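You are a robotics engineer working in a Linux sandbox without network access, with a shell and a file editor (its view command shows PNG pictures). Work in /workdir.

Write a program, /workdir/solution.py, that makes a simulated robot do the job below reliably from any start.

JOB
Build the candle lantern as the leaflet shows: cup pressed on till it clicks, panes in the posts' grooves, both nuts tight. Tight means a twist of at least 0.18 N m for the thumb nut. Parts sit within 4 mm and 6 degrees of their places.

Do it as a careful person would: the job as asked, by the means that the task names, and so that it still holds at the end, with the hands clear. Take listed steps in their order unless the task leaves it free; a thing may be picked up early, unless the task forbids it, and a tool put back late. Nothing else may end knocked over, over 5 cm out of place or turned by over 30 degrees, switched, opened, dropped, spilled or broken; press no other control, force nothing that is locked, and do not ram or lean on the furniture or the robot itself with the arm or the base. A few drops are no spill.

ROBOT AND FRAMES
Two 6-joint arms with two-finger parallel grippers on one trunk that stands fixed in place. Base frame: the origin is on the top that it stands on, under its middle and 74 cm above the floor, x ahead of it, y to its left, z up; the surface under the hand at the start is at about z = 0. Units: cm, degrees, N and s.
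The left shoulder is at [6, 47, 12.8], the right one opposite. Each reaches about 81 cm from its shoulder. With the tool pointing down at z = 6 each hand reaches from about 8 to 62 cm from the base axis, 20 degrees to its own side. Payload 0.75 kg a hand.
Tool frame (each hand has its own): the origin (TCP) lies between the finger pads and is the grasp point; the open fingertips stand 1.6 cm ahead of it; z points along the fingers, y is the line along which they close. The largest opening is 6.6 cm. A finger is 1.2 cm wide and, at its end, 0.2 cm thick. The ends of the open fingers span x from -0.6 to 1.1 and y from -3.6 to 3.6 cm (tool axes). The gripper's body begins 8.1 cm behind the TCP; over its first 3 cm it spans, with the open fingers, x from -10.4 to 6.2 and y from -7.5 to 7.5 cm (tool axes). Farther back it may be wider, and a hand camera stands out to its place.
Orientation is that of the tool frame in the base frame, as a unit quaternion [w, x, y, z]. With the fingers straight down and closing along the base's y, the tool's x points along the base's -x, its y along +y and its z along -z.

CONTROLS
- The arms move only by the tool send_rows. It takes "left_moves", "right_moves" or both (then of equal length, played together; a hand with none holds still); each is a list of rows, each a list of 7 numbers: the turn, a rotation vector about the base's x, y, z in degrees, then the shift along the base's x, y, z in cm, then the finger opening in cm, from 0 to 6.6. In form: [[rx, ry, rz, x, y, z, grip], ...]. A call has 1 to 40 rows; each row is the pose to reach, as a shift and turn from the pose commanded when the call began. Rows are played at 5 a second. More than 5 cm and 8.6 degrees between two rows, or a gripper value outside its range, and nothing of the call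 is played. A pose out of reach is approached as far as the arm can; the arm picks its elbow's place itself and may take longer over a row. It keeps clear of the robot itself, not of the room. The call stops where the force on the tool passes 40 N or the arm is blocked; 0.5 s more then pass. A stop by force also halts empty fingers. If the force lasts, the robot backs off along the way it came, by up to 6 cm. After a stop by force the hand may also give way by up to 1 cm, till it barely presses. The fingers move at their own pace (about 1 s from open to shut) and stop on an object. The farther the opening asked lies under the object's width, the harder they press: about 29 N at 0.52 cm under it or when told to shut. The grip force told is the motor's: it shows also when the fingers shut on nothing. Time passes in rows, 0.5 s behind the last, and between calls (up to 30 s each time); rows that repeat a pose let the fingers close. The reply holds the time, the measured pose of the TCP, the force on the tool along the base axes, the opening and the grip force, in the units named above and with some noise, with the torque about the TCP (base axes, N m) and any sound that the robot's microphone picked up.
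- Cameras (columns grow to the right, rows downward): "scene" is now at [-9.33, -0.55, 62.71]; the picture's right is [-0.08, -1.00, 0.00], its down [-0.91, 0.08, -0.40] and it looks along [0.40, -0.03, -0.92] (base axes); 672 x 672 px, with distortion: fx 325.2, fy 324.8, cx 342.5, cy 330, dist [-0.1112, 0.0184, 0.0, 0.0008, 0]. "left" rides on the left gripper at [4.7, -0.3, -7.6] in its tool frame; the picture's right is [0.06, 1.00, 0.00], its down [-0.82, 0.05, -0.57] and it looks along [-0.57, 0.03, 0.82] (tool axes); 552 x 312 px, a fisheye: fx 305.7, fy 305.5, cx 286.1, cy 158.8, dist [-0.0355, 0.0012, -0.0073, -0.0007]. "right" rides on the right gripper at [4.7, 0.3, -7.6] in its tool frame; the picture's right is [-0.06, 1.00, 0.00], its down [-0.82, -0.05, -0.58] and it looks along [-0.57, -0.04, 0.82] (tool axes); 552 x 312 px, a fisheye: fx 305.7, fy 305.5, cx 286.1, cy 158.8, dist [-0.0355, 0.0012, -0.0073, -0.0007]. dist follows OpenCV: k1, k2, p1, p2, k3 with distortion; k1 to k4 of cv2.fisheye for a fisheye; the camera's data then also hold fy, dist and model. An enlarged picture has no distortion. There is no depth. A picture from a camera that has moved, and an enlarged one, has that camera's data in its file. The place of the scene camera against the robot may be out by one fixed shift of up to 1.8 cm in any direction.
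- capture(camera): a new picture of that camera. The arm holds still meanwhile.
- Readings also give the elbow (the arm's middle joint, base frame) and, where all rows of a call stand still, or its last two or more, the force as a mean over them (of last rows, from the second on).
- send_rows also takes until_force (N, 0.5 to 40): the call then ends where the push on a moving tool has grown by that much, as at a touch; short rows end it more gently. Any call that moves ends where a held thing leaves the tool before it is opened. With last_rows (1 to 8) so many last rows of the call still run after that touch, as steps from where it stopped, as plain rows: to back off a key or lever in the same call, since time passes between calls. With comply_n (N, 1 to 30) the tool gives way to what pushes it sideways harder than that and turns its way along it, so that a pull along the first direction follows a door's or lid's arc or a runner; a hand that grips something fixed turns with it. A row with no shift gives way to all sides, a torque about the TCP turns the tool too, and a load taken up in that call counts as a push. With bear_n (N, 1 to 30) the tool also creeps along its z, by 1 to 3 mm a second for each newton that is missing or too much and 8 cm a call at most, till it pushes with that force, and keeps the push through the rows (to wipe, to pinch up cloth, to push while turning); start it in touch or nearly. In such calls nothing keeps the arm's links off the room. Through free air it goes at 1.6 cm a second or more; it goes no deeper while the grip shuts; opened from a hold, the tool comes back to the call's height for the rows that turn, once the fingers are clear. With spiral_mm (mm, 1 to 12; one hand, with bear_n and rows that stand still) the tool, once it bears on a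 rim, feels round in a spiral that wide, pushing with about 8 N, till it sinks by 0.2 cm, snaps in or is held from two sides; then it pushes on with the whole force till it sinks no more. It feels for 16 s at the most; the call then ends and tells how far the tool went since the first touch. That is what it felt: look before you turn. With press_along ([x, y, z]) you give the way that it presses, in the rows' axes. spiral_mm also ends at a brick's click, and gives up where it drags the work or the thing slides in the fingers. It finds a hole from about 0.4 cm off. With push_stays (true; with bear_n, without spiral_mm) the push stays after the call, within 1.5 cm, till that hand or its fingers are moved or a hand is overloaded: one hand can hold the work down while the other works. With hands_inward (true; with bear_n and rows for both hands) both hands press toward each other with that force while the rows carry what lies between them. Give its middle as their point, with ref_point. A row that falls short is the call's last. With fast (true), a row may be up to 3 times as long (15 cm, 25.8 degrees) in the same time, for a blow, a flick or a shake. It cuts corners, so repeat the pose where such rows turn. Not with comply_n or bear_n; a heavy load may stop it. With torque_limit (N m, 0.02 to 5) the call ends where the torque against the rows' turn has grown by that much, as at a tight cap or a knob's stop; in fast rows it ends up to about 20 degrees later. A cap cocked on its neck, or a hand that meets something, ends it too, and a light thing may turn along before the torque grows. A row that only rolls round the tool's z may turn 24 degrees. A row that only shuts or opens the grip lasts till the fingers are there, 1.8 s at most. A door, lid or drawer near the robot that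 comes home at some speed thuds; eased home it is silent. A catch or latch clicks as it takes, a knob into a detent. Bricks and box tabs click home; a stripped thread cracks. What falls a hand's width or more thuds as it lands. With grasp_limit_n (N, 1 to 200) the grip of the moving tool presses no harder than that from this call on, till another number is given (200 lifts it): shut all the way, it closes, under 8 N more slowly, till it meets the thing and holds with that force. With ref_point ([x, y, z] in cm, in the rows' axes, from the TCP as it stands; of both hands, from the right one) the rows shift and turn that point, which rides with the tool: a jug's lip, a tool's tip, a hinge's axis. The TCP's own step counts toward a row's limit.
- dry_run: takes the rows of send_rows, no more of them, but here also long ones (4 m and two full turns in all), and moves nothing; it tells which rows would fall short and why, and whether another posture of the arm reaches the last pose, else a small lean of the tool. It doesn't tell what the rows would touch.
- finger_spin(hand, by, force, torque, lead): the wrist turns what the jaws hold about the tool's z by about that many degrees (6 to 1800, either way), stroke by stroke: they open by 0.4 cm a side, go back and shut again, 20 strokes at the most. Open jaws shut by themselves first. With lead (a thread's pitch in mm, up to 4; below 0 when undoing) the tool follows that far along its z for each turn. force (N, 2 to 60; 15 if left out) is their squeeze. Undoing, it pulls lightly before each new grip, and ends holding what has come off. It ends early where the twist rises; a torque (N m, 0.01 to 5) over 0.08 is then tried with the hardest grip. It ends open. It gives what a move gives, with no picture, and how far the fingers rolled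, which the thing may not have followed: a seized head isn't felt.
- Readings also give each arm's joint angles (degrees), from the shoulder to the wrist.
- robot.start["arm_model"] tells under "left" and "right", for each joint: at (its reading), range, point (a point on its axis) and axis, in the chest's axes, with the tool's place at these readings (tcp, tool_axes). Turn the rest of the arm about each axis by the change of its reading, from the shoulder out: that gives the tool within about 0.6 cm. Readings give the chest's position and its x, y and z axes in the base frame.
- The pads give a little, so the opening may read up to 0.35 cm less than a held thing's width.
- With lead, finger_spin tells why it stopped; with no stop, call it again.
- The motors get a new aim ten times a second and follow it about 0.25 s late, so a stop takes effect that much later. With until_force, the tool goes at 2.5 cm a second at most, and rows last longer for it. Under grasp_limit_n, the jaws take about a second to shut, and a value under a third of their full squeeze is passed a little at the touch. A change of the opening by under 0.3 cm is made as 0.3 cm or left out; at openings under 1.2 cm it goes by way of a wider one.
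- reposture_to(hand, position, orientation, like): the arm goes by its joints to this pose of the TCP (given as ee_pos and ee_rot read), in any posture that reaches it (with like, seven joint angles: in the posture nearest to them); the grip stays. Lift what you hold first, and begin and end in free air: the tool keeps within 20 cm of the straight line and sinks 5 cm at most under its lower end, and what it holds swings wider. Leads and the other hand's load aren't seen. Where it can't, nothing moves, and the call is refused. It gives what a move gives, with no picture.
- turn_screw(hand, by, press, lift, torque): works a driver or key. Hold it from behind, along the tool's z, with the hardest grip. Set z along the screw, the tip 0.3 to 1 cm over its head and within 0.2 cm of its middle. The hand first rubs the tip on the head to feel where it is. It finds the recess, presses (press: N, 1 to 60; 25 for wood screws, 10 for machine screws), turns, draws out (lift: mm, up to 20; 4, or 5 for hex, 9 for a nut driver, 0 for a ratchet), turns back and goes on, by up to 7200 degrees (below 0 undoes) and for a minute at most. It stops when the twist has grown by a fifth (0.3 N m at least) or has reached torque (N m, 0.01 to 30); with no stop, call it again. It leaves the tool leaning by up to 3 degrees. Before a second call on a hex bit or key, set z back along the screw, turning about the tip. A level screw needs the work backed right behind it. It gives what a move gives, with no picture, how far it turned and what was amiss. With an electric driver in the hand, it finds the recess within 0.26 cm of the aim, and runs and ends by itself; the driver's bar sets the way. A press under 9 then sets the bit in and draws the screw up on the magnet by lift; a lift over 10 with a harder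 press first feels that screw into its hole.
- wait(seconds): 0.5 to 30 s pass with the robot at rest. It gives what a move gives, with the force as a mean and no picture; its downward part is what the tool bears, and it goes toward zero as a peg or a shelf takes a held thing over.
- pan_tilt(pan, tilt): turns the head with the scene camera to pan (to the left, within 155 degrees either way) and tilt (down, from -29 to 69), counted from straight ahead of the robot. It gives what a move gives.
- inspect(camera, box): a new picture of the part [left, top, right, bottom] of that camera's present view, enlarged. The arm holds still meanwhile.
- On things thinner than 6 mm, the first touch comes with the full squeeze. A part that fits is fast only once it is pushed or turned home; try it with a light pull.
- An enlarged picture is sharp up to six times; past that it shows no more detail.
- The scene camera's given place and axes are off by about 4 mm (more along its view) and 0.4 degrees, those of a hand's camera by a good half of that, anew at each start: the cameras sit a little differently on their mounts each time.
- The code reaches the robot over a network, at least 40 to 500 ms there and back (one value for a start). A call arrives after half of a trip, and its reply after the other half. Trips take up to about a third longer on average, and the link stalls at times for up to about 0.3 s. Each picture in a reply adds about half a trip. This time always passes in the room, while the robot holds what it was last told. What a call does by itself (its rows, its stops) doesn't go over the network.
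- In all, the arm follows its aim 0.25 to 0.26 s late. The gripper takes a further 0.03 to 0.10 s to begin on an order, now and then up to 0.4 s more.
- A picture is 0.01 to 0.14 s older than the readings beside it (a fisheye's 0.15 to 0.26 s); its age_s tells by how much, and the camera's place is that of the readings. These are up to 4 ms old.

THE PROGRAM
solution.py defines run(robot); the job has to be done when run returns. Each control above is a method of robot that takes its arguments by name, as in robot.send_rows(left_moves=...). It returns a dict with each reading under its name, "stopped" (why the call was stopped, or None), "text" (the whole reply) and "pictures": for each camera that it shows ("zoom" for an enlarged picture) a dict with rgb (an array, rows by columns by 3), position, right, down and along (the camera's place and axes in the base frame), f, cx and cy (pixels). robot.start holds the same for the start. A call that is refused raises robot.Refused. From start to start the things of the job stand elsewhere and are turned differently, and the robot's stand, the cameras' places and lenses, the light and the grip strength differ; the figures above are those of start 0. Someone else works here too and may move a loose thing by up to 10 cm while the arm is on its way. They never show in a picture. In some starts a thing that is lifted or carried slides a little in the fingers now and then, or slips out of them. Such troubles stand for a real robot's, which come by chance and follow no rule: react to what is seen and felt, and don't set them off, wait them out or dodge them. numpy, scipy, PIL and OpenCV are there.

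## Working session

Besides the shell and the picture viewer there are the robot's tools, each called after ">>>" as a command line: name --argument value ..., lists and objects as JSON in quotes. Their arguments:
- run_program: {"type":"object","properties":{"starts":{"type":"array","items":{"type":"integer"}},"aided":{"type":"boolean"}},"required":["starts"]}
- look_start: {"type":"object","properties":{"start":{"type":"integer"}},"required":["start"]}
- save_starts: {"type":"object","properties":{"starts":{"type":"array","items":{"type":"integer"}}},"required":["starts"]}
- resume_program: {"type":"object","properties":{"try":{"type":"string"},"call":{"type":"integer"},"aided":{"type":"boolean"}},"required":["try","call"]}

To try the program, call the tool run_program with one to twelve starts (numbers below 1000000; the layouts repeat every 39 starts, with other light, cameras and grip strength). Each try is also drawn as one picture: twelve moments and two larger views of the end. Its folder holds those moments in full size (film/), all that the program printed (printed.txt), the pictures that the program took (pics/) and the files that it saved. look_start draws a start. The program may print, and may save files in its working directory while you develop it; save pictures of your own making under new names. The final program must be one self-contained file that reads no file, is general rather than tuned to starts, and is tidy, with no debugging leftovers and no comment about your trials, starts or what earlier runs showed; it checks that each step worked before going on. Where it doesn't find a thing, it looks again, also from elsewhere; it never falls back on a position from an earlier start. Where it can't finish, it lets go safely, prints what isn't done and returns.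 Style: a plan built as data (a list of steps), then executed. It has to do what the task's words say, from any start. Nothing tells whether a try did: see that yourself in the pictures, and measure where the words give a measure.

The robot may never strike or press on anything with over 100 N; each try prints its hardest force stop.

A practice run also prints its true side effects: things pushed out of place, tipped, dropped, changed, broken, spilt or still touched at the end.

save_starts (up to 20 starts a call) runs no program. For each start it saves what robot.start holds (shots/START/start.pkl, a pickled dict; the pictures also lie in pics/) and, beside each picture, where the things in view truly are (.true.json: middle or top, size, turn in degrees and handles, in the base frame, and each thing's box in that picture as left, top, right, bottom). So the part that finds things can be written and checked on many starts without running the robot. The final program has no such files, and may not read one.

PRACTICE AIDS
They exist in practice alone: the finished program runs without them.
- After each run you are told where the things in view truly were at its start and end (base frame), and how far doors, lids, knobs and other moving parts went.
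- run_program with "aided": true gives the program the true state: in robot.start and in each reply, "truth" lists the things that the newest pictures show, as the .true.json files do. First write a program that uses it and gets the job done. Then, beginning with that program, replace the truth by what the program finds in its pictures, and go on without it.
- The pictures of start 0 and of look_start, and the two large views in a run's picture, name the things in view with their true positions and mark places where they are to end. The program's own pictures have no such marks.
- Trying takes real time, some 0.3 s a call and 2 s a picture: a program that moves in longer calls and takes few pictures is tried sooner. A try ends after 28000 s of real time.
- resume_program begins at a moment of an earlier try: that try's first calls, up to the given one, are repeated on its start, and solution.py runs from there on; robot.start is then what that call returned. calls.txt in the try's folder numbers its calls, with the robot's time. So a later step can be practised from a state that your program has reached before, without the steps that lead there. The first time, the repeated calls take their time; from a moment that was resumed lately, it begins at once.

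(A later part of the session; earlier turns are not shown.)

```bash
cd /workdir; for s in 96 91 100; do echo "=== $s"; awk '/press the cup/{f=1} f' runs/038_start$s/log.txt | grep -v "   map" | cut -c1-200 | grep -E "DROPPED|truth|found|close|STAND|press|PRINT|=====|STOPPED|EXTRA" | head -70; done
```

```text
=== 96
[43 86s] ===== press the cup on  cpu 14 rss 205 07:14
[62 126s] DROPPED nut
[67 137s]    close nut 0 0.3 [ 8.79 12.45]
[68 137s]    close nut 0 0.27 [61.95  9.68]
[69 137s]    close nut 90 0.38 [ 8.53 13.11]
[70 137s]    close nut 90 0.21 [ 8.35 12.17]
[71 137s]    close nut 90 0.21 [ 8.79 13.16]
[72 137s]    close nut 90 0.22 [ 8.81 11.62]
[73 137s]    close nut 180 0.31 [ 9.18 12.42]
[73 137s]    truth thumb nut [8.7, 12.3, 1.1] 38.0 41 [-0.6, 2.7]
[73 137s]    truth thumb nut [29.3, -43.9, 0.8] 179.0 0 [0.0, 1.6]
[73 137s] found [('nut', '(29.55 -44.15 -0.00 y-0.0 l0.0)')]
[75 137s]    close nut 0 0.29 [ 8.8  12.45]
[76 137s]    close nut 0 0.26 [61.94  9.67]
[77 137s]    close nut 90 0.39 [ 8.52 13.11]
[78 137s]    close nut 90 0.22 [ 8.34 12.16]
[79 137s]    close nut 90 0.23 [ 8.76 13.17]
[80 137s]    close nut 90 0.21 [ 8.09 12.56]
[81 137s]    close nut 180 0.32 [ 9.18 12.42]
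[84 152s]    close nut 90 0.24 [61.26 11.9 ]
[85 152s]    close nut 90 0.31 [62.88 10.87]
[86 152s]    close nut 90 0.24 [62.38 10.8 ]
[87 152s]    close nut 90 0.3 [61.59 11.13]
[88 152s]    close nut 180 0.26 [62.25 12.08]
[95 166s]    close nut 90 0.2 [ 65.94 -28.85]
[99 174s]    close nut 90 0.36 [62.42 23.23]
[100 174s]    close nut 90 0.31 [63.2  24.99]
[101 174s]    close nut 90 0.35 [61.57 23.09]
[106 184s]    close nut 0 0.27 [ 9.27 12.65]
[107 184s]    close nut 90 0.28 [ 9.88 12.48]
[108 184s]    close nut 90 0.2 [ 8.05 12.74]
[109 184s]    close nut 90 0.22 [ 9.66 12.12]
[110 184s]    close nut 90 0.28 [ 9.57 13.25]
[111 184s]    close nut 180 0.24 [ 8.9  11.91]
[113 191s]    truth thumb nut [8.7, 12.3, 1.1] 38.0 41 [-0.6, 2.7]
[113 191s]    truth thumb nut [29.3, -43.9, 0.8] 179.0 0 [0.0, 1.6]
[127 218s] DROPPED hood
[132 227s]    close hood 0 0.84 [ 41.12 -44.08]
[133 227s]    close hood 120 0.21 [ 38.53 -41.96]
[134 227s]    close hood 120 0.18 [ 39.97 -43.3 ]
[135 227s]    close nut 0 0.29 [ 8.8  12.46]
[136 227s]    close nut 0 0.28 [62.5   9.22]
[137 227s]    close nut 90 0.38 [ 8.53 13.11]
[138 227s]    close nut 90 0.23 [ 8.75 13.17]
[139 227s]    close nut 90 0.17 [ 8.5  11.29]
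[140 227s]    close nut 90 0.22 [ 8.35 12.16]
[141 227s]    close nut 180 0.31 [ 9.18 12.42]
[141 227s]    truth copper hood [40.8, -43.8, 2.8] -39.0 0 [0.0, 5.6]
[141 227s] found [('hood', '(41.12 -44.08 0.00 y50.7 l0.0)')]
[143 227s]    close nut 0 0.29 [ 8.8  12.45]
[144 227s]    close nut 0 0.29 [62.57  9.21]
[145 227s]    close nut 90 0.29 [ 8.55 13.12]
[146 227s]    close nut 90 0.24 [ 9.29 12.14]
[147 227s]    close nut 90 0.17 [ 8.83 13.25]
[148 227s]    close nut 90 0.22 [ 8.78 11.61]
[149 227s]    close nut 180 0.3 [ 9.18 12.42]
[152 245s]    close nut 90 0.18 [ 70.4  -42.41]
[157 253s]    close nut 0 0.16 [60.8   0.43]
[158 253s]    close nut 90 0.21 [63.15  0.79]
[159 253s]    close nut 90 0.17 [61.45  1.07]
[160 253s]    close nut 90 0.17 [62.07  1.09]
[161 253s]    close nut 180 0.19 [62.34  1.66]
[167 268s]    close nut 0 0.38 [63.15 22.26]
[168 268s]    close nut 90 0.33 [62.88 21.5 ]
[169 268s]    close nut 90 0.36 [62.03 22.47]
[170 268s]    close nut 90 0.33 [63.88 22.28]
[171 268s]    close nut 90 0.36 [62.93 23.3 ]
[172 268s]    close nut 180 0.35 [63.47 22.09]
[175 275s]    close nut 90 0.48 [35.36  5.75]
[178 279s]    close nut 0 0.26 [ 9.31 12.67]
=== 91
[45 87s] ===== press the cup on  cpu 14 rss 200 07:14
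[60 119s] DROPPED nut
[64 125s]    close nut 0 0.84 [18.01 10.64]
[65 125s]    close nut 90 0.18 [17.61  9.96]
[66 125s]    close nut 90 0.34 [17.31 10.23]
[67 125s]    close nut 90 0.25 [17.85 11.04]
[68 125s]    close nut 90 0.18 [19.15 10.9 ]
[69 125s]    close nut 180 0.67 [18.23 10.73]
[69 125s]    truth thumb nut [18.2, 10.4, 0.8] 47.0 0 [0.0, 1.6]
[69 125s]    truth thumb nut [31.0, -19.9, 0.8] 89.0 0 [0.0, 1.6]
[69 125s] found [('nut', '(30.99 -19.62 -0.00 y-0.0 l0.0)'), ('nut', '(18.01 10.64 -0.00 y105.0 l0.0)')]
[70 125s]    truth thumb nut [18.2, 10.4, 0.8] 47.0 0 [0.0, 1.6]
[70 125s]    truth thumb nut [31.0, -19.9, 0.8] 89.0 0 [0.0, 1.6]
[85 162s] DROPPED hood
[91 172s]    close hood 0 0.52 [ 36.68 -33.92]
[92 172s]    close hood 0 0.52 [ 36.68 -33.92]
[93 172s]    close hood 120 0.12 [ 35.6  -31.32]
[93 172s]    truth copper hood [36.5, -34.1, 3.0] -109.0 3 [-0.1, 6.1]
[93 172s] found [('hood', '(36.68 -33.92 -0.00 y69.4 l0.0)')]
[94 172s]    truth copper hood [36.5, -34.1, 3.0] -109.0 3 [-0.1, 6.1]
[124 223s] press 8 [ 7.4 -6.7 18.9] [-0.02  0.01 -0.04] [-0.05 -0.27  0.57  0.11 -0.51 -0.03]
[125 225s] EXTRA ['heard: snap'] ["left joints allow a turn about the tool's z of", 'heard']
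[125 225s] press 13 [ 6.8 -7.  20.5] [-0.06  0.04 -0.11] [-0.07 -0.27  0.71  0.13 -0.54  0.08]
=== 100
[44 91s] ===== press the cup on  cpu 14 rss 207 07:14
[58 121s] DROPPED nut
[62 128s]    close nut 0 0.27 [ 39.39 -11.69]
[63 128s]    close nut 90 0.56 [ 40.17 -12.43]
[64 128s]    close nut 90 0.28 [ 38.41 -12.47]
[65 128s]    close nut 90 0.3 [ 40.44 -11.96]
[66 128s]    close nut 90 0.69 [ 38.7  -10.93]
[67 128s]    close nut 180 0.36 [ 40.06 -11.91]
[67 128s]    truth thumb nut [39.3, -11.3, 1.3] -135.0 90 [-0.2, 2.8]
[67 128s]    truth thumb nut [15.9, 9.3, 0.8] 138.0 0 [0.0, 1.6]
[67 128s] found [('nut', '(15.99 9.29 -0.00 y-0.0 l0.0)'), ('nut', '(38.70 -10.93 1.28 y-55.7 l90.0)')]
[67 128s] STAND nut right 3.0 90 0.0 [ 38.7  -10.93   1.28] [ 44. -40.   0.]
[95 184s]    truth thumb nut [44.4, -39.8, 0.8] 151.0 0 [0.0, 1.6]
[95 184s]    truth thumb nut [15.9, 9.3, 0.8] 138.0 0 [0.0, 1.6]
[109 216s] DROPPED hood
[113 224s]    close hood 0 0.27 [ 42.28 -14.33]
[114 224s]    close hood 0 0.29 [ 42.39 -14.23]
[115 224s]    close hood 120 0.16 [ 39.55 -12.77]
[115 224s]    truth copper hood [41.2, -13.8, 3.6] 137.0 20 [-0.4, 7.5]
[115 224s] found []
[117 224s]    close hood 0 0.23 [ 42.15 -14.5 ]
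[118 224s]    close hood 0 0.28 [ 42.33 -14.29]
[119 224s]    close hood 120 0.18 [ 39.42 -12.73]
[122 237s]    close hood 120 0.31 [ 39.31 -15.09]
[123 237s]    close hood 120 0.28 [ 39.27 -15.04]
[124 237s]    close hood 120 0.28 [ 39.28 -15.06]
[129 247s]    close hood 0 0.31 [ 41.47 -13.4 ]
[140 272s]    truth copper hood [41.2, -13.8, 3.6] 137.0 20 [-0.4, 7.5]
[150 291s] STOPPED stopped in row 6 (right hand): the held thing left the tool; the commanded pose is now the measured one
[150 291s] EXTRA ['stopped in row 6 (right hand): the held thing left the tool; the commanded pose is now the measured one'] ["right joints allow a turn about the tool's z of", 'stopped in row 6 (righ
[150 291s] PRINT press the cup on: a move was cut short
[154 298s]    close hood 0 0.24 [ 42.13 -14.51]
[155 298s]    close hood 0 0.28 [ 42.34 -14.28]
[156 298s]    close hood 120 0.25 [ 37.76 -12.73]
[157 298s]    close cup 0 0.77 [ 15.02 -17.21]
[158 298s]    close cup 0 0.77 [ 15.01 -17.21]
[159 298s]    close cup 114 0.26 [ 14.02 -16.58]
[160 298s]    close cup 114 0.26 [ 16.76 -17.22]
[161 298s]    close cup 114 0.21 [ 16.03 -18.68]
[162 298s]    close cup 114 0.26 [ 14.   -16.56]
[163 298s]    close cup 180 0.57 [ 14.06 -16.44]
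[164 298s]    close cup 180 0.55 [ 14.07 -16.43]
[193 356s] press 8 [-0.5 -0.3  2.4] [-0.08 -0.28 -0.41] [ 0.    0.39  0.   -0.12  0.69 -0.05]
[194 358s] press 13 [ 3.7 12.3 10.1] [-0.11 -0.34 -0.66] [ 0.08  0.45  0.35 -0.31  0.44  0.04]
[195 360s] press 18 [-3.3 -5.7 10.6] [-0.16 -0.46 -0.66] [ 0.17  0.14  0.96 -0.58  0.2   0.01]
[196 362s] press 22 [-2.9 -4.4 15.4] [-0.17 -0.45 -0.67] [ 0.27  0.17  0.91 -0.83  0.22  0.06]
[197 363s] EXTRA ['heard: snap'] ["right joints allow a turn about the tool's z of", 'heard']
[197 363s] press 26 [ 6.3 14.7 22.9] [-0.15 -0.46 -0.78] [ 0.27  0.24  0.98 -0.91  0.13 -0.01]
```

```bash
cd /workdir; cat src/c_parts.py src/h_sight.py
```

```text
# ---------------------------------------------------------------- the kit's parts (origin: middle of the foot)

BOARD = 2.2       # thickness of the base
SOCKET = 4.8      # the posts' sockets, from the base's middle
ROD = 8.5         # the rods, from the base's middle
ROD_TOP = 19.0
POST = 13.0       # a post between its shoulders
TENON = 1.5
PANE = 12.9
FRAME = 1.6
FOOT = 0.28       # thickness of the strap's feet
PITCH = 0.1       # of the rods' thread
CORNERS = ((1, 1), (-1, 1), (-1, -1), (1, -1))


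def base_shape():
    shape = Shape().box(10, 6.8, 0, BOARD, weights=(0.3, 0.5, 1))
    for a, b in CORNERS:
        shape.loop(oblong(0.54, 0.54, BOARD, a * SOCKET, b * SOCKET), weight=1.5)
    for x in (-ROD, ROD):
        shape.round(0.29, BOARD + 0.3, ROD_TOP - 0.05, x, sides=12, weights=(0, 0.6, 1))
        shape.round(0.59, BOARD, BOARD + 0.3, x, sides=6, weights=(0.3, 0, 1))
    return shape.round(0.38, BOARD, BOARD + 0.7, sides=12)


def frame_shape():
    shape = Shape().box(10, 6.8, 0, FRAME, weights=(0.3, 0.5, 1), solid=False)
    for side in (-1, 1):
        shape.box(3.5, 6.8, 0, FRAME, x=6.5 * side, weights=(0, 0, 0))
        shape.box(3.2, 1.9, 0, FRAME, y=4.9 * side, weights=(0, 0, 0))
        shape.loop(ring(0.4, FRAME, side * ROD, sides=12), weight=1.5)
    for a, b in CORNERS:
        shape.loop(oblong(0.59, 0.59, FRAME, a * SOCKET, b * SOCKET), weight=1.5)
    return shape.loop(oblong(3.0, 3.0, FRAME))


def post_shape(grooves=True):
    """A post; its grooves are in the faces that look along +x and +y."""
    shape = Shape().box(1.09, 1.09, 0, POST)
    for shoulder, way in ((POST, 1), (0, -1)):
        neck = shoulder + way * (TENON - 0.15)
        shape.box(0.5, 0.5, shoulder, neck, weights=(0.5, 1, 1))
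        shape.block(oblong(0.5, 0.5, neck), oblong(0.35, 0.35, shoulder + way * TENON), weights=(0, 0, 0.7))
    if grooves:
        for out, across in ((X, Y), (Y, X)):
            for side in (-0.25, 0.25):
                lip = 1.09 * out + side * across
                shape.line(lip, lip + POST * Z, out, weight=0.7)
                shape.line(lip + POST * Z, 0.5 * out + side * across + POST * Z, Z)
    return shape


def pane_shape():
    shape = Shape().box(4.15, 0.16, 0, PANE)
    shape.clear = True
    return shape


def cup_shape():
    shape = Shape().round(2.8, 0, 0.25, sides=32, weights=(0.4, 0, 1))
    shape.round(0.9, 0.25, 1.25, weights=(0, 0.5, 0)).round(1.41, 1.25, 3.4, weights=(0.4, 1, 1))
    return shape.loop(ring(1.13, 3.4))


def candle_shape():
    shape = Shape().round(1.05, 0.2, 6.7).round(0.08, 7.0, 7.77, sides=10, weights=(0, 0.3, 1))
    return shape.block(ring(1.05, 6.7), ring(0.75, 7.0), weights=(0, 0, 0.3))


def hood_shape():
    shape = Shape().box(2.85, 2.85, 0, 0.8, weights=(0, 0, 0)).box(3.9, 3.9, 0.8, 1.1, weights=(0.5, 0, 1))
    shape.block(oblong(3.9, 3.9, 1.1), oblong(1.4, 1.4, 3.22), weights=(0, 1, 1))
    shape.round(1.29, 3.22, 5.0, weights=(0.3, 0.7, 0))
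    return shape.block(ring(1.62, 5.0), ring(0.1, 5.6), weights=(1, 0, 0))


def strap_shape():
    shape = Shape()
    for side in (-1, 1):
        shape.box(2.27, 1.1, 0, FOOT, side * 7.43, weights=(0.5, 0, 1))
        shape.loop(ring(0.41, FOOT, side * ROD, sides=12))
    half = np.array([(5.31, 0.25), (5.13, 4.5), (3.96, 6.5), (1.81, 7.48)])
    arch = np.r_[half, half[::-1] * [-1, 1]]
    for start, end in zip(arch, arch[1:]):
        out = unit(end - start)[::-1] * [0.115, -0.115]
        side = np.array([start - out, start + out, end + out, end - out])
        shape.block(np.insert(side, 1, -0.9, 1), np.insert(side, 1, 0.9, 1), weights=(0.7, 0, 0.7))
    return shape


def nut_shape():
    shape = Shape().round(0.75, 0, 0.5, sides=12, weights=(0.4, 0.2, 0)).round(1.28, 0.5, 1.6, weights=(0.7, 1, 1))
    return shape.loop(ring(0.34, 1.6, sides=12), weight=2)


def rack_shape(half_x, half_y, height):
    return Shape().box(half_x, half_y, 0, height, weights=(0.3, 0.5, 1))


def lantern_shape():
    """The room that the finished lantern takes."""
    return Shape().box(10, 6.8, 0, ROD_TOP, weights=(0, 0, 0)).box(5.4, 3.9, ROD_TOP, 24.5, weights=(0, 0, 0))


def leaflet_shape():
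    return Shape().block(oblong(0.6, 21.3, 0, 0.4), oblong(0.6, 21.3, 26, 14.9), weights=(0, 0, 0))


def finger_outline():
    """The edges of the open fingers that their own camera sees."""
    shape = Shape()
    for side in (-1, 1):
        near, far = np.array([0.86, 3.3 * side, 1.58]), np.array([-0.15, 3.3 * side, 1.58])
        shape.line(near, far, -Z, weight=2).line(far, far + [-0.67, 0, -4], -Z)
        shape.line(near + 0.05 * side * Y, near + [0.425, 1.45 * side, -2.5], -Z)
    return shape


@cache
def hand_shape(opening):
    """The gripper's solids in its tool frame."""
    shape, none = Shape(), (0, 0, 0)
    for side in (-1, 1):
        inner = side * opening / 2
        shape.block(oblong(0.58, 0.13, 1.62, 0.35, inner + side * 0.1),
                    oblong(1.9, 1.2, -4.6, 0.55, inner + side * 1.17), weights=none)
        shape.box(2.2, 1.0, -8.1, -4.6, 0.3, inner + side * 1.45, weights=none)
    shape.box(2.6, 7.5, -10.8, -8.1, weights=none).box(3.0, 2.6, -21, -10.8, weights=none)
    return shape.box(3.9, 2.4, -13.5, -8.1, -6.5, weights=none).box(1.5, 1.3, -10.6, -8.1, 4.7, weights=none)


def limb_shape(half, span):
    return Shape().box(half, half, -half, span + half, weights=(0, 0, 0))


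def pedestal_shape():
    shape = Shape().round(11.0, 0, 1.2, sides=8, weights=(0, 0, 0)).round(7.5, 0, 14, sides=8, weights=(0, 0, 0))
    return shape.box(7, 6, 0, 7, x=-13, weights=(0, 0, 0))


def mast_shape(head):
    shape = Shape().round(5.7, 0, 2.5, sides=12, weights=(0, 0, 0))
    return shape.block(oblong(3, 3, 0), oblong(3, 3, head[2] - 8, head[0] - 3, head[1]), weights=(0, 0, 0))


WIDE = 6.6  # the hand's largest opening
PAD = 0.25  # the middle of the finger pads, along the tool's x


class Kind:
    """A kind of part: its shape, the turn that leaves it looking the same, and how it is gripped."""

    def __init__(self, name, shape, period, width=0.0, points=(), every=15, depth=0.0, tint="warm", falls=(), stock=()):
        self.name, self.shape, self.period, self.width, self.depth = name, shape, period, width, depth
        self.tint, self.stock = tint, stock  # of a rack: the kind and the pose of each part in it
        self.leans = (0, *falls)             # of its axis as it stands, and as it may lie after a fall
        self.points = np.array(points, float)
        self.holds = list(product(self.points, range(0, 360, every)))
        self.round = period == 15
        self.opening = min(width + (2.0 if width > 1 else 0.95), WIDE)
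        self.height = shape.cloud[:, 2].max()
        self.point = np.array([PAD, 0, depth])  # where the hand holds it, in the tool's frame
        self.overlap = self.height - points[0][2] - depth + 1.6 if points else 0.0  # of the fingers and the part

    def grips(self, tilt):
        """Poses of the tool in the part's frame."""
        return [pose(point, hand_down(heading, tilt)) @ pose(-self.point) for point, heading in self.holds]

    def resting(self, axes):
        """Its pose at the origin when it rests on the table, turned that way."""
        return pose(-(self.shape.cloud @ axes[2]).min() * Z, axes)

    def clear_of(self, tool, spare=0.8):
        """The tool drawn back from a grip until the fingertips are off the part."""
        return tool @ pose(-(self.overlap + spare) * Z)


BASE = Kind("base", base_shape(), 180)
CUP = Kind("cup", cup_shape(), 15, 2.82, [(0, 0, 2.4)], depth=0.5, falls=(114, 180))
CANDLE = Kind("candle", candle_shape(), 15, 2.1, [(0, 0, 5.6)], depth=0.3, falls=(90,))
CORNER_POST = Kind("post", post_shape(), 360, 2.18, [(0, 0, 11.3)], 90)
GLASS = Kind("pane", pane_shape(), 180, 0.3, [(0, 0, 10.0)], 180)
TOP_FRAME = Kind("frame", frame_shape(), 180, 3.8, [(0, 4.9, 0.9), (0, -4.9, 0.9)], 180, 0.95)
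HOOD = Kind("hood", hood_shape(), 90, 3.24, [(0, 0, 4.6)], depth=0.4, falls=(120,))
STRAP = Kind("strap", strap_shape(), 180, 1.8, [(0, 0, 7.5)], 180, 0.3, "black")
NUT = Kind("nut", nut_shape(), 15, 2.54, [(0, 0, 1.1)], depth=0.95, falls=(90, 180))
POST_RACK = Kind("post rack", rack_shape(2.17, 11.0, 2.0), 180,
                 stock=[(CORNER_POST, flat(0, 5.6 * k - 8.4, z=2.0)) for k in range(4)])
PANE_RACK = Kind("pane rack", rack_shape(5.2, 10.0, 2.73), 180, tint="glassy",
                 stock=[(GLASS, flat(0, 5.0 * k - 7.5, z=0.5)) for k in range(4)])
LARGE = (TOP_FRAME, BASE, POST_RACK, PANE_RACK)
SMALL = (HOOD, STRAP, CUP, CANDLE, NUT, NUT)


class Part(Body):
    def __init__(self, kind, frame=np.eye(4), parent=None):
        super().__init__(kind.name, kind.shape, frame, parent)
        self.kind = kind
        self.grip, self.home = None, None  # how it was last taken, and from where (parent and pose on it)

    def fallen(self):
        return lean_of(self.pose) > 45


# ---------------------------------------------------------------- looking

def on_table(body, shift, turn):
    """A thing that stands flat may be out along the table and about the vertical only."""
    return Loose(body, (shift, shift, 0), (0, 0, 0 if body.kind.round and abs(body.pose[2, 2]) > 0.9 else turn))


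def outline_points(bodies):
    return np.vstack([apply(body.pose, body.shape.cloud[::3]) for body in bodies])


class Sight:
    """Takes pictures, and corrects the poses of things, hands and cameras by them."""

    GOOD = 0.5  # the least quality of a fit that is believed

    def __init__(self, rig, things):
        self.rig, self.things = rig, things
        pictures = rig.robot.start["pictures"]
        self.lenses = {name: Lens(pictures[name]) for name in ("scene", "left", "right")}
        self.head = Body("scene camera", None, camera_pose(pictures["scene"]))
        self.table = None

    def view(self, arm=None, points=None):
        """A picture from an arm's camera, or else the scene camera; enlarged around points where they are given."""
        name, camera = (arm.side, arm.camera) if arm else ("scene", self.head)
        if points is None:
            picture = self.rig.robot.capture(camera=name)["pictures"][name]
        else:
            lens = self.lenses[name]
            pixels = lens.project(apply(inv(camera.pose), points))
            low, high = pixels.min(0), pixels.max(0)
            side = int(np.clip((high - low).max() + 24, lens.size.max() / 6, lens.size.min()))
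            corner = np.clip((low + high - side) / 2, 0, lens.size - side).astype(int)
            box = [*corner.tolist(), *(corner + side).tolist()]
            picture = self.rig.robot.inspect(camera=name, box=box)["pictures"]["zoom"]
        if arm:
            arm.stand(arm.linkage.sharpen(arm.joints, camera_pose(picture) @ inv(arm.mount)))
        return View(picture, camera)

    def turn_head(self, pan, tilt):
        self.rig.note(self.rig.robot.pan_tilt(pan=pan, tilt=tilt))
        self.head.pose = camera_pose(self.rig.robot.capture(camera="scene")["pictures"]["scene"])

    def screens(self):
        return [thing for thing in self.things if thing.name != "mast"]

    def measure(self, arm, views, bodies, loose, search=True, least=GOOD):
        """Fit bodies to the views, with the arm's hand loose too; a poor fit changes nothing and gives None."""
        if arm:
            loose = [Loose(arm.hand, doubt=arm.linkage.expect(arm.joints)), *loose]
        fit = Fit(views, bodies, loose, self.screens())
        fit = fit.search() if search else fit.refine()
        if fit.quality(bodies[0]) < least:
            for item in loose:
                item.undo()
            return None
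        if arm:
            root = loose[0].root
            arm.linkage.learn(arm.joints, arm.hand.pose, root @ fit.doubt[:6, :6] @ root.T)
            arm.stand(arm.joints)
        return fit

    def find_fingers(self, arm, views):
        """Correct the place of a hand's camera by where it sees the open fingers."""
        fingers = Body("fingers", finger_outline(), parent=arm.hand)
        arm.camera.local = arm.mount
        return Fit(views, [fingers], [Loose(arm.camera, 0.2, 0.25)]).search().quality()

    def find_table(self, view):
        """Note the table's outline, and the leaflet that stands on it."""
        rim = view.on_level(view.patch(view.tint("grey", self.things)), 0)
        self.table = cv2.convexHull(rim[:, :2].astype(np.float32))
        sheet = view.patch(view.tint("white", self.things))
        if len(sheet) > 200:
            left, right = view.on_level([sheet[np.argmax(sheet @ way)] for way in ((-1, 1), (1, 1))], 0)
            yaw = np.degrees(np.arctan2(right[0] - left[0], left[1] - right[1]))
            self.things.append(Body("leaflet", leaflet_shape(), flat(*(left + right)[:2] / 2, yaw)))

    def over_table(self, place, margin=0.0):
        return cv2.pointPolygonTest(self.table, (float(place[0]), float(place[1])), True) > margin

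    def guesses(self, view, kind, lean, count=14):
        """Poses at which a kind of thing, at a lean, fills a patch of its colour that nothing known accounts for."""
        covered, tint = view.cover(self.things), view.tint(kind.tint, self.things)
        free = tint & ~covered
        fill = np.where(covered, 0.3, tint)
        period, stance = 360 if lean % 180 else kind.period, kind.resting(rot(lean * Y))
        yaws = [0] if period == 15 else np.arange(-period / 2, period / 2, 15 if lean else 6)
        cloud = apply(stance, kind.shape.cloud)[:, :2]
        middle, half = (cloud.max(0) + cloud.min(0)) / 2, np.ptp(cloud, axis=0) / 2
        step = np.clip(half.max() / 6, 0.5, 2.0) * (0.5 if kind is STRAP else 1)
        places = np.mgrid[-12:72:step, -70:70:step, 0:1].reshape(3, -1).T
        places = places[view.shows(places) & np.array([self.over_table(place, 2.0) for place in places])]
        rim = oblong(*half + 0.9, 0.8, *middle)
        rim = np.concatenate(np.linspace(rim, np.roll(rim, 1, 0), 6, endpoint=False))
        found = []
        for yaw in yaws:
            inner, outer = apply(flat(0, 0, yaw) @ stance, kind.shape.filling), apply(flat(0, 0, yaw), rim)
            likely = places[view.read(free, places[:, None] + inner[:6]).sum(1) > 1]
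            in_front = 0.1 + ((likely - view.camera.place)[:, :2] @ outer[:, :2].T < 0)
            scores = (view.read(fill, likely[:, None] + inner).mean(1)
                      - np.sum(view.read(free, likely[:, None] + outer) * in_front, 1) / in_front.sum(1))
            found += [(scores[k], *likely[k, :2], yaw) for k in np.argsort(-scores)[:300] if scores[k] > 0.45]
        frames, standing = [], [thing for thing in self.things if isinstance(thing, Part)]
        for score, x, y, yaw in sorted(found, reverse=True):
            frame = flat(x, y, yaw)
            if any(length((x, y) - other[:2, 3]) < 2.2 and abs(wrap(yaw - yaw_of(other), period)) < 15 + lean / 9
                   for _, other in frames):
                continue
            if (all(self.over_table(point) for point in apply(frame, oblong(*half, 0, *middle)))
                    and all(gap(kind.shape, frame @ stance, thing.shape, thing.pose) > -1.0 for thing in standing)):
                frames.append((score, frame))
                if len(frames) == count:
                    break
        return [(score, frame @ stance) for score, frame in frames]

    def find(self, arm, view, bodies, leans):
        """Look in a view for a part and what rides on it; a small one is made sure of in an enlarged picture."""
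        part, before, found = bodies[0], bodies[0].pose, []
        for lean in leans:
            ranked = []
            for score, frame in self.guesses(view, part.kind, lean):
                turns = 0 if lean else round((yaw_of(before) - yaw_of(frame)) / part.kind.period)
                part.pose = frame @ flat(0, 0, turns * part.kind.period)
                quality = Fit([view], bodies, [on_table(part, 0.8, 3 + lean / 15)], self.screens()).search(800, 2).quality()
                if quality > 0.42:
                    log(part.name, lean, round(score, 2), round(quality, 2), part.place[:2], yaw_of(part.pose).round())
                    ranked.append((quality + score / 2, part.pose))
                if quality > 0.8:
                    break
            for _, part.pose in sorted(ranked, key=lambda item: -item[0])[:4 if lean % 180 else 2]:
                if part.kind in LARGE:
                    return True
                close = self.view(arm, outline_points(bodies))
                quality = Fit([close], bodies, [on_table(part, 0.4, 1.5 + lean / 15)], self.screens()).search().quality()
                log('   close', part.name, lean, round(quality, 2), part.place[:2])
                if quality > self.GOOD:
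                    found.append((quality, part.pose))
                if quality > 0.8:
                    break
        part.pose = max(found, key=lambda item: item[0], default=(0, before))[1]
        return bool(found)

    def still_there(self, view, bodies):
        """Whether a view bears out a part where it stood, or hides it."""
        loose = on_table(bodies[0], 0.3, 1.0)
        fit = Fit([view], bodies, [loose], self.screens()).search(500, 2)
        shown = np.mean(view.shows(outline_points(bodies), set(self.screens()) - set(bodies)))
        log('still', bodies[0].name, round(fit.quality(), 2), round(shown, 2), loose.strain()[:2] * 0.3)
        if shown < 0.5 or length(loose.strain()) < 1:
            loose.undo()
        return shown < 0.5 or fit.quality() > 0.45

    def find_head(self, anchors):
        """Correct the scene camera's height and lean by how the large things stand on the table."""
        views = [self.view(None, outline_points([anchor])) for anchor in anchors]
        for _ in range(3):
            loose = [Loose(self.head, (0, 0, 0.8), (0.5, 0.5, 0)), *[on_table(anchor, 1, 1) for anchor in anchors]]
            fit = Fit(views, anchors, loose, self.screens()).refine((6, 4, 3, 2, 1.5, 1))
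        return fit.quality()

    def find_grooves(self, view, post):
        """Of a post's four ways round, take the one whose grooves the picture shows; gives whether that is news."""
        first, shown = post.local, []
        for turn in range(0, 360, 90):
            post.local = first @ flat(0, 0, turn)
            fit = Fit([view], [post], [Loose(post, 0.05, 0.5)], self.screens()).refine((2, 1.5, 1))
            shown.append(fit.support[post] - 0.35 * fit.seen[post])
        post.local = first @ flat(0, 0, 90 * np.argmax(shown))
        log('grooves', np.array(shown), yaw_of(post.pose))
        return np.argmax(shown) > 0
```

```bash
cd /workdir; cat src/k_move.py
```

```text
# ---------------------------------------------------------------- moving parts about

TILTS = (0, 15, -15, 30, -30, 42)
LEANS = (0, 6, -6, 12, -12)
LANTERN = lantern_shape()


class Way:
    """How a part gets somewhere: by which arm, with which pose of the tool on it, and to which pose."""

    def __init__(self, cost, part, arm, grip, goal):
        self.cost, self.part, self.arm, self.grip, self.goal = cost, part, arm, grip, goal


def cheapest(ways):
    return min((way for way in ways if way and way.cost < np.inf), key=lambda way: way.cost, default=None)


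class Mover(Workshop):

    def grip_cost(self, space, kind, tool, rise):
        """How awkward it is to have the tool at a part, and to come and go there; infinite where it cannot be."""
        postures = []
        if abs(tool[2, 1]) > 0.12 or apply(tool, space.hand.cloud)[:, 2].min() < 0.1:
            return np.inf
        for frame in (tool, kind.clear_of(tool), shifted(tool, rise * Z)):
            postures.append(space.linkage.solve(frame))
            if postures[-1] is None or abs(postures[-1][5] - postures[0][5]) > 45:
                return np.inf
        clearance = min(space.clearance(joints, table=False) for joints in postures)
        if clearance < 0.2:
            return np.inf
        return 1 / clearance + (postures[0][5] / 180)**2 + (postures[0][3] / 45)**2

    def way(self, part, goal, rise=2.5, tilts=LEANS):
        """The best way to take a part from where it stands to goal, turned any way that looks the same."""
        kind, ways = part.kind, []
        for arm in self.arms:
            space, costs = self.space(arm, [part, *self.arm_bodies()], opening=kind.opening), {}

            def cost(tool, height):
                key = (np.round(tool, 2) + 0.0).tobytes()
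                if key not in costs:
                    costs[key] = self.grip_cost(space, kind, tool, height)
                return costs[key]

            for tilt in tilts:
                for grip in kind.grips(tilt):
                    taking = cost(part.pose @ grip, self.lift_for(part)) + (tilt / 20)**2
                    for turn in np.arange(0, 360, kind.period) if taking < np.inf else ():
                        turned = goal @ flat(0, 0, turn)
                        ways.append(Way(taking + cost(turned @ grip, rise), part, arm, grip, turned))
                if cheapest(way for way in ways if way.arm is arm):
                    break
        return cheapest(ways)

    def takes(self, arm, part, frame, site):
        """Whether an arm could take a part at this pose from straight above, with the lantern built at a site."""
        space = self.space(arm, [part, *self.arm_bodies(), *self.family(self.base)],
                           [Body("lantern", LANTERN, site)], opening=part.kind.opening)
        return any(self.grip_cost(space, part.kind, frame @ grip, 2.5) < 1.5 for grip in part.kind.grips(0))

    def gets_at(self, part, also=()):
        """Whether some hand can take a part where it stands, also among further things."""
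        spaces = [self.space(arm, [part, *self.arm_bodies()], also, opening=part.kind.opening) for arm in self.arms]
        return any(self.grip_cost(space, part.kind, part.pose @ grip, 2.5) < np.inf
                   for tilt in TILTS for space in spaces for grip in part.kind.grips(tilt))

    def lift_for(self, part):
        return 2.5 if part.parent is None else 3.5

    # ------------------------------------------------------------ taking and letting go

    def spot(self, arm, part, shift):
        """Look with an arm's camera at a part that stands on the table or in a rack."""
        if part.parent is None:
            bodies, loose = self.family(part), [on_table(part, shift, 4 * shift)]
        else:
            bodies, loose = [part, part.parent], [Loose(part, 0.05, 1.0), on_table(part.parent, shift / 2, shift)]
        view = self.sight.view(arm)
        if not self.sight.measure(arm, [view], bodies, loose):
            raise Trouble(f"the {part.name} is not where it was")
        if part.kind is CORNER_POST and self.sight.find_grooves(view, part):
            raise Trouble("the post's grooves face another way")

    def hover(self, arm, tools):
        """Go to the first of these poses that is in reach and clear of things."""
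        self.park(self.other(arm))
        space = self.space(arm)
        postures = [arm.linkage.solve(tool, Linkage.STRETCH + 0.4) for tool in tools]
        self.go(arm, next((joints for joints in postures if space.clearance(joints) > 0.5), postures[-1]))

    def pick(self, way):
        part, arm, grip = way.part, way.arm, way.grip
        kind, rig = part.kind, self.rig
        arm.opening = kind.opening
        self.hover(arm, [kind.clear_of(part.pose @ grip, spare) for spare in (4.5, 3.0, 1.8, 0.8)])
        self.spot(arm, part, 0.6)
        rig.slide(arm, kind.clear_of(part.pose @ grip, 0.5))
        rig.settle(arm, kind.clear_of(part.pose @ grip, 0.5), within=0.15)
        self.spot(arm, part, 0.15)
        tool = part.pose @ grip
        rig.slide(arm, tool @ pose(-0.8 * Z), 1.0)
        if rig.creep(arm, tool, step=0.4, way=tool[:3, 2]) > 0.4:
            raise Trouble(f"the fingers do not get round the {part.name}")
        rig.settle(arm, tool, within=0.1)
        rig.grip([arm], 0.0)
        if not kind.width * 0.7 - 0.12 < arm.width < kind.width + 0.3:
            raise Trouble(f"the fingers missed the {part.name}")
        lift, held_at = self.lift_for(part), pose(kind.point)
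        slack = offset(inv(arm.hand.pose) @ part.pose @ grip @ held_at, held_at) * [1, 0, 1, 0, 1, 0]
        part.grip, part.home = grip, (part.parent, part.local)
        part.parent, arm.held = arm.hand, part
        part.local = moved(held_at, slack) @ inv(held_at) @ inv(grip)
        rig.slide(arm, shifted(arm.hand.pose, lift * Z), 0.8)

    def in_hand(self, arm, slack=1.0):
        """The held part, as loose as the fingers leave it."""
        part = arm.held
        pivot = apply(inv(part.local), part.kind.point)
        return Loose(part, np.array([0.15, 0.04, 0.15]) * slack, np.array([0.4, 1.5, 0.4]) * slack, pivot,
                     arm.hand.pose[:3, :3])

    def sunk(self, part):
        """How far a held part has slid down from where it was gripped."""
        return (apply(inv(part.local), part.kind.point) - apply(part.grip, part.kind.point))[2]

    def look_in_hand(self, arm):
        """Find how the held part lies in the fingers, where it may have slid down or swung."""
        part, ranked = arm.held, []
        points, first, pivot = outline_points([part]), part.local, pose(part.kind.point)
        views = [self.sight.view(arm), self.sight.view(None, np.r_[points, points - part.kind.overlap * Z])]
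        drops = np.arange(0, part.kind.overlap, 0.9) - self.sunk(part)
        for swing in (0, 9, -9, 18, -18):
            for drop in drops:
                part.local = moved(pivot, np.r_[0, 0, 0, swing * Y]) @ inv(pivot) @ first @ pose(-drop * Z)
                fit = Fit(views, [part], [self.in_hand(arm, 2.5)], self.sight.screens()).search(600, 2)
                ranked.append((fit.quality(), drop, part.local))
            quality, drop, part.local = max(ranked, key=lambda item: item[0])
            drops = (drop, drop + 1.2, drop - 1.2)
            if quality > 0.66:
                break
        log('INHAND', part.name, 'sunk %.2f' % self.sunk(part), offset(part.local, first), round(quality, 2), len(ranked))
        if quality < 0.4:
            part.local = first
            raise Trouble(f"the {part.name} is not to be seen in the fingers")

    def bring(self, arm, goal):
        """Take the held part near a goal, with room under it in case it slides, and look how it lies."""
        part, sag = arm.held, arm.held.kind.overlap - self.sunk(arm.held) - 0.8
        self.park(self.other(arm))
        inward = unit((arm.linkage.shoulder - goal[:3, 3]) * [1, 1, 0])
        for room in (max(sag, 0.0), 0.0):
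            space = self.space(arm, sag=room)
            postures = (arm.linkage.solve(shifted(goal, aside * inward + rise * Z) @ inv(part.local))
                        for aside in range(0, 21, 4) for rise in (room + 1.0, room / 2, 0.0))
            try:
                route = space.route(next(joints for joints in postures if space.clearance(joints) > 1.2))
            except (Trouble, StopIteration):
                continue
            self.rig.travel({arm: route}, 3.5)
            break
        self.look_in_hand(arm)

    def lower(self, arm, goal):
        """Bring the held part down at goal till it rests there."""
        part = arm.held

        def tool(height):
            return shifted(goal, height * Z) @ inv(part.local)

        self.bring(arm, shifted(goal, 3.5 * Z))
        self.hover(arm, [tool(3.5), tool(2.5)])
        self.rig.creep(arm, tool(0.8), part.local[:3, 3], 1.0)
        self.rig.creep(arm, tool(-1.0), part.local[:3, 3], 0.25)

    def release(self, arm, parent=None):
        part = arm.held
        part.attach(parent)
        arm.held = None
        self.rig.grip([arm], part.kind.opening)
        self.rig.slide(arm, part.kind.clear_of(arm.hand.pose), 1.0)

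    def put_down(self, arm, goal):
        part = arm.held
        self.lower(arm, goal)
        self.release(arm)
        part.pose = shifted(goal, (part.place - goal[:3, 3]) * [1, 1, 0])
        self.spot(arm, part, 0.4)

    def grip_anew(self, arm):
        """Stand the held part on the table, and slide the eased fingers back to where they had gripped it."""
        part, rig, space = arm.held, self.rig, self.space(arm, [arm.held])
        spots = (spot @ part.kind.resting(np.eye(3)) for spot in self.free_spots(part, arm))
        spot = next((spot for spot in spots if all(self.grip_cost(space, part.kind, spot @ grip, 3.5) < 3
                                                   for grip in (part.grip, inv(part.local)))), None)
        if spot is None:
            raise Trouble(f"there is no room to grip the {part.name} anew")
        self.lower(arm, spot)
        tool = part.pose @ part.grip
        rig.grip([arm], 0.0, grasp_limit_n=1.5)
        try:
            rig.creep(arm, tool, step=0.4)
        finally:
            rig.grip([arm], 0.0, grasp_limit_n=200)
        part.local = inv(part.grip)
        rig.slide(arm, shifted(arm.hand.pose, 2.5 * Z), 0.8)

    # ------------------------------------------------------------ making room

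    def free_spots(self, part, arm, keep_out=()):
        """Poses on the table where a part is in nobody's way and within an arm's easy reach, nearest first."""
        middle = 0.44 * self.other(self.glazier()).pedestal.place + 0.56 * self.glazier().pedestal.place + 10 * X
        places = np.mgrid[8:52:2.0, -50:50:2.0, 0:1].reshape(3, -1).T
        reach = arm.linkage.stretch(places + (part.kind.height + 4) * Z)
        easy = (reach < 57.5) & (length((places - arm.linkage.shoulder)[:, :2]) > 24)
        crowding = (17 + part.shape.bounds[1][0] / 1.5 - length(places - middle)).clip(0)
        costs = length(places - part.place) + 8 * crowding + 3 * (reach - 53).clip(0)
        others = [(thing.shape.block_around if isinstance(thing, Part) else thing.shape, thing.pose)
                  for thing in self.things if thing not in (part, *self.arm_bodies())]
        others += [(BASE.shape.block_around, frame) for frame in keep_out]
        for place in places[easy][np.argsort(costs[easy])]:
            for turn in [0] if part.kind.round else (0, 45, 90, 135):
                frame = flat(*place[:2], yaw_of(part.pose) + turn)
                if self.sight.over_table(place, 8) and all(gap(part.shape.block_around, frame, *other) > 2.9
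                                                           for other in others):
                    yield frame

    def shift(self, part, arm, keep_out=()):
        """Move a part to a free spot at which an arm can take it; keep_out are poses that the base will pass."""
        ways, tried = [], []
        for goal in self.free_spots(part, arm, keep_out):
            if (all(length(goal[:3, 3] - place) > 3.5 for place in tried)
                    and self.takes(arm, part, goal, keep_out[-1] if keep_out else self.base.pose)):
                tried.append(goal[:3, 3])
                ways.append(self.way(part, goal, tilts=TILTS))
                if len(tried) == 20 or (cheapest(ways) and cheapest(ways).cost < 2 + len(tried) / 3):
                    break
        way = cheapest(ways)
        if not way:
            raise Trouble(f"there is no way to move the {part.name}")
        log('SHIFT', part.name, way.arm.side, round(way.cost, 1), part.place[:2].round(), way.goal[:2, 3])
        self.pick(way)
        self.put_down(way.arm, way.goal)

    def tipping_grips(self, space, part, frame, lean, after):
        """The grips on a part at a pose that suit a turn from one lean to another, each with its cost."""
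        tilts = [side * ((lean + after) / 2 + more) for more in (0, 14, -14) for side in (1, -1)]
        for tool in (frame @ grip for tilt in tilts for grip in part.kind.grips(tilt)):
            if abs(tool[2, 1]) < 0.1:
                tool = shifted(tool, np.clip(0.2 - apply(tool, space.hand.cloud)[:, 2].min(), 0, 0.7) * Z)
                cost = self.grip_cost(space, part.kind, tool, 2.5) + 1 + tool[2, 2]
                if cost < np.inf:
                    yield cost, inv(frame) @ tool

    def tippings(self, arm, part, lean, after):
        """Ways for an arm to take a part that lies at a lean, and to put it down at another."""
        space = self.space(arm, [part, *self.arm_bodies()], opening=part.kind.opening)
        spots = list(islice(self.free_spots(part, arm), 0, 100, 20))
        grips = sorted(self.tipping_grips(space, part, part.pose, lean, after), key=lambda item: item[0])
        for (taking, grip), turn in product(grips[:6], {lean - after, after - lean}):
            axes = part.pose[:3, :3] @ rot(turn * grip[:3, 1])
            if abs(lean_of(axes) - after) < 5 and axes[2] @ grip[:3, 2] < -0.4:
                for spot, yaw in product(spots, range(0, 360, 45)):
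                    goal = flat(*spot[:2, 3], yaw) @ part.kind.resting(axes)
                    cost = taking + self.grip_cost(space, part.kind, goal @ grip, 3.5)
                    if after and cost < 6:
                        onward = self.tipping_grips(space, part, goal, after, max(k for k in part.kind.leans if k < after))
                        cost += next(onward, [6])[0]
                    yield Way(cost + 6 * (after == lean) + 6 * (cost >= 6), part, arm, grip, goal)

    def stand_up(self, part):
        """Right a fallen part: it is gripped aslant and put down slanting the other way, if need be after a turn."""
        for _ in range(4):
            lower, lean = min(pairwise(part.kind.leans), key=lambda pair: abs(pair[1] - lean_of(part.pose)))
            way = cheapest(way for arm in self.arms for after in (lower, lean) for way in self.tippings(arm, part, lean, after))
            if not way:
                break
            log('STAND', part.name, way.arm.side, round(way.cost, 1), lean, lean_of(way.goal).round(), part.place, way.goal[:3, 3])
            self.pick(way)
            self.put_down(way.arm, way.goal)
            if not part.fallen():
                return
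        raise Trouble(f"there is no way to stand the {part.name} up")

    def put_back(self, arm):
        parent, local = arm.held.home
        self.lower(arm, local if parent is None else parent.pose @ local)
        self.release(arm, parent)

    # ------------------------------------------------------------ moving the base

    def look_at_base(self, arm):
        views = [self.sight.view(None, outline_points([self.base]))] + ([self.sight.view(arm)] if arm else [])
        if not self.sight.measure(arm, views, self.family(self.base), [on_table(self.base, 0.4, 1.5)]):
            raise Trouble("the base is not where it should be")

    def carry_base(self, carry):
        rig, base = self.rig, self.base
        for arm in self.arms:
            arm.opening = 3.0
            self.go(arm, arm.linkage.solve(carry.tool(arm, base.pose) @ pose(-5.5 * Z)))
            self.look_at_base(arm)
        for arm in self.arms:
            self.look_at_base(arm)
            rig.slide(arm, carry.tool(arm, base.pose))
            rig.settle(arm, carry.tool(arm, base.pose), within=0.1)
        rig.grip(self.arms, 0.0)
        if any(abs(arm.width - 0.5) > 0.3 for arm in self.arms):
            raise Trouble("the fingers missed a rod")
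        poses, paths = carry.poses, {}
        for arm in self.arms:
            slack = inv(carry.tool(arm, poses[0])) @ arm.hand.pose
            paths[arm] = [arm.linkage.solve(carry.tool(arm, frame) @ slack, 60) for frame in poses[1:]]
            if any(joints is None for joints in paths[arm]):
                raise Trouble(f"the {arm.side} hand does not reach")
        for leg, stride, end in ((slice(1), 0.5, 1), (slice(1, -1), 1.2, -2), (slice(-1, None), 0.4, -1)):
            rig.travel({arm: path[leg] for arm, path in paths.items()}, stride)
            base.pose = poses[end]
        rig.travel({arm: path[-1:] for arm, path in paths.items()})
        rig.grip(self.arms, 3.0)
        rig.travel({arm: [arm.linkage.solve(arm.hand.pose @ pose(-5.5 * Z))] for arm in self.arms}, 1.0)
        self.look_at_base(None)


class Carry:
    """A way for both hands to carry the base, each by the top of a rod, to another site."""

    HOLDS = sorted(product((0, -25, 25), (35, 22, 52, 68)), key=lambda hold: abs(hold[0]) / 2 + abs(hold[1] - 35))

    def __init__(self, shop, site, side, turn, lift, turning):
        self.shop, self.site, self.turn, self.lift = shop, site, turn, lift
        self.sides, self.holds = dict(zip(shop.arms, (side, -side))), {}
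        start, (early, late) = shop.base.pose, turning
        shift = site[:3, 3] - start[:3, 3]
        shares = np.linspace(0, 1, int(length(shift) / 2.5 + abs(turn) / 10) + 2)
        high = [moved(start, np.r_[shift * share + lift * Z, turn * np.clip((share - early) / (late - early), 0, 1) * Z])
                for share in shares]
        self.poses = [start, *high, shifted(high[-1], -lift * Z)]

    @classmethod
    def options(cls, shop, site):
        """The left hand takes the rod that ends up on its side."""
        turns = [(side, yaw_of(site) % 180 - 90 - wrap(yaw_of(shop.base.pose) - 90 * side)) for side in (1, -1)]
        for lift, (side, turn), turning in product((1.5, 3.5, 6.0), sorted(turns, key=lambda item: abs(item[1])),
                                                   ((0, 1), (0.5, 1), (0, 0.5))):
            if abs(turn) < 130:
                yield cls(shop, site, side, turn, lift, turning)

    def tool(self, arm, base_pose, hold=None):
        """The tool at its rod; a hold is the fingers' heading against the arm's own, and their tilt."""
        place, (heading, tilt) = apply(base_pose, (self.sides[arm] * ROD, 0, ROD_TOP - 1.5)), hold or self.holds[arm]
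        return pose(place, hand_down(bearing_of(arm, place) + heading, tilt)) @ pose((-PAD, 0, -0.2))

    def in_the_way(self):
        """The things that the base would come too near."""
        shop, found = self.shop, []
        for thing in shop.things:
            if thing not in shop.arm_bodies() and not thing.rides_on(shop.base):
                gaps = [gap(BASE.shape, frame, thing.shape, thing.pose) for frame in self.poses]
                if gaps[-1] < 1.3 or min(gaps[2:-1]) < min(1.2, gaps[1] - 0.05):
                    found.append(thing)
        return found

    def tracks(self, arm, without):
        """The holds that an arm can keep all the way, each with the poses of its tool."""
        shop, load, ends = self.shop, self.shop.family(self.shop.base), [self.poses[0], self.poses[-1]]
        space = shop.space(arm, [*load, *without, *shop.arm_bodies()], opening=3.0)
        for hold in self.HOLDS:
            tools = ([self.tool(arm, frame, hold) @ pose(-5.5 * Z) for frame in ends]
                     + [self.tool(arm, frame, hold) for frame in self.poses])
            if (all(arm.linkage.allowed(arm.linkage.joints_told(tool, 57.5), 8) for tool in tools)
                    and all(gap(space.hand, tool, part.shape, frame @ part.local) > 0.5
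                            for frame, tool in zip(ends + self.poses, tools) for part in load[1:])
                    and all(space.clearance(arm.linkage.solve(tool)) > 1.0 for tool in tools)):
                yield hold, tools

    def find_holds(self, without):
        """Choose holds with which the hands keep clear of each other; gives whether there are any."""
        hand, (left, right) = hand_shape(3.0), self.shop.arms
        for (one, tools), (other, others) in product(*[islice(self.tracks(arm, without), 5) for arm in (left, right)]):
            if all(gap(hand, a, hand, b) > 1.5 for a, b in zip(tools, others)):
                self.holds = {left: one, right: other}
                return True
        return False
```

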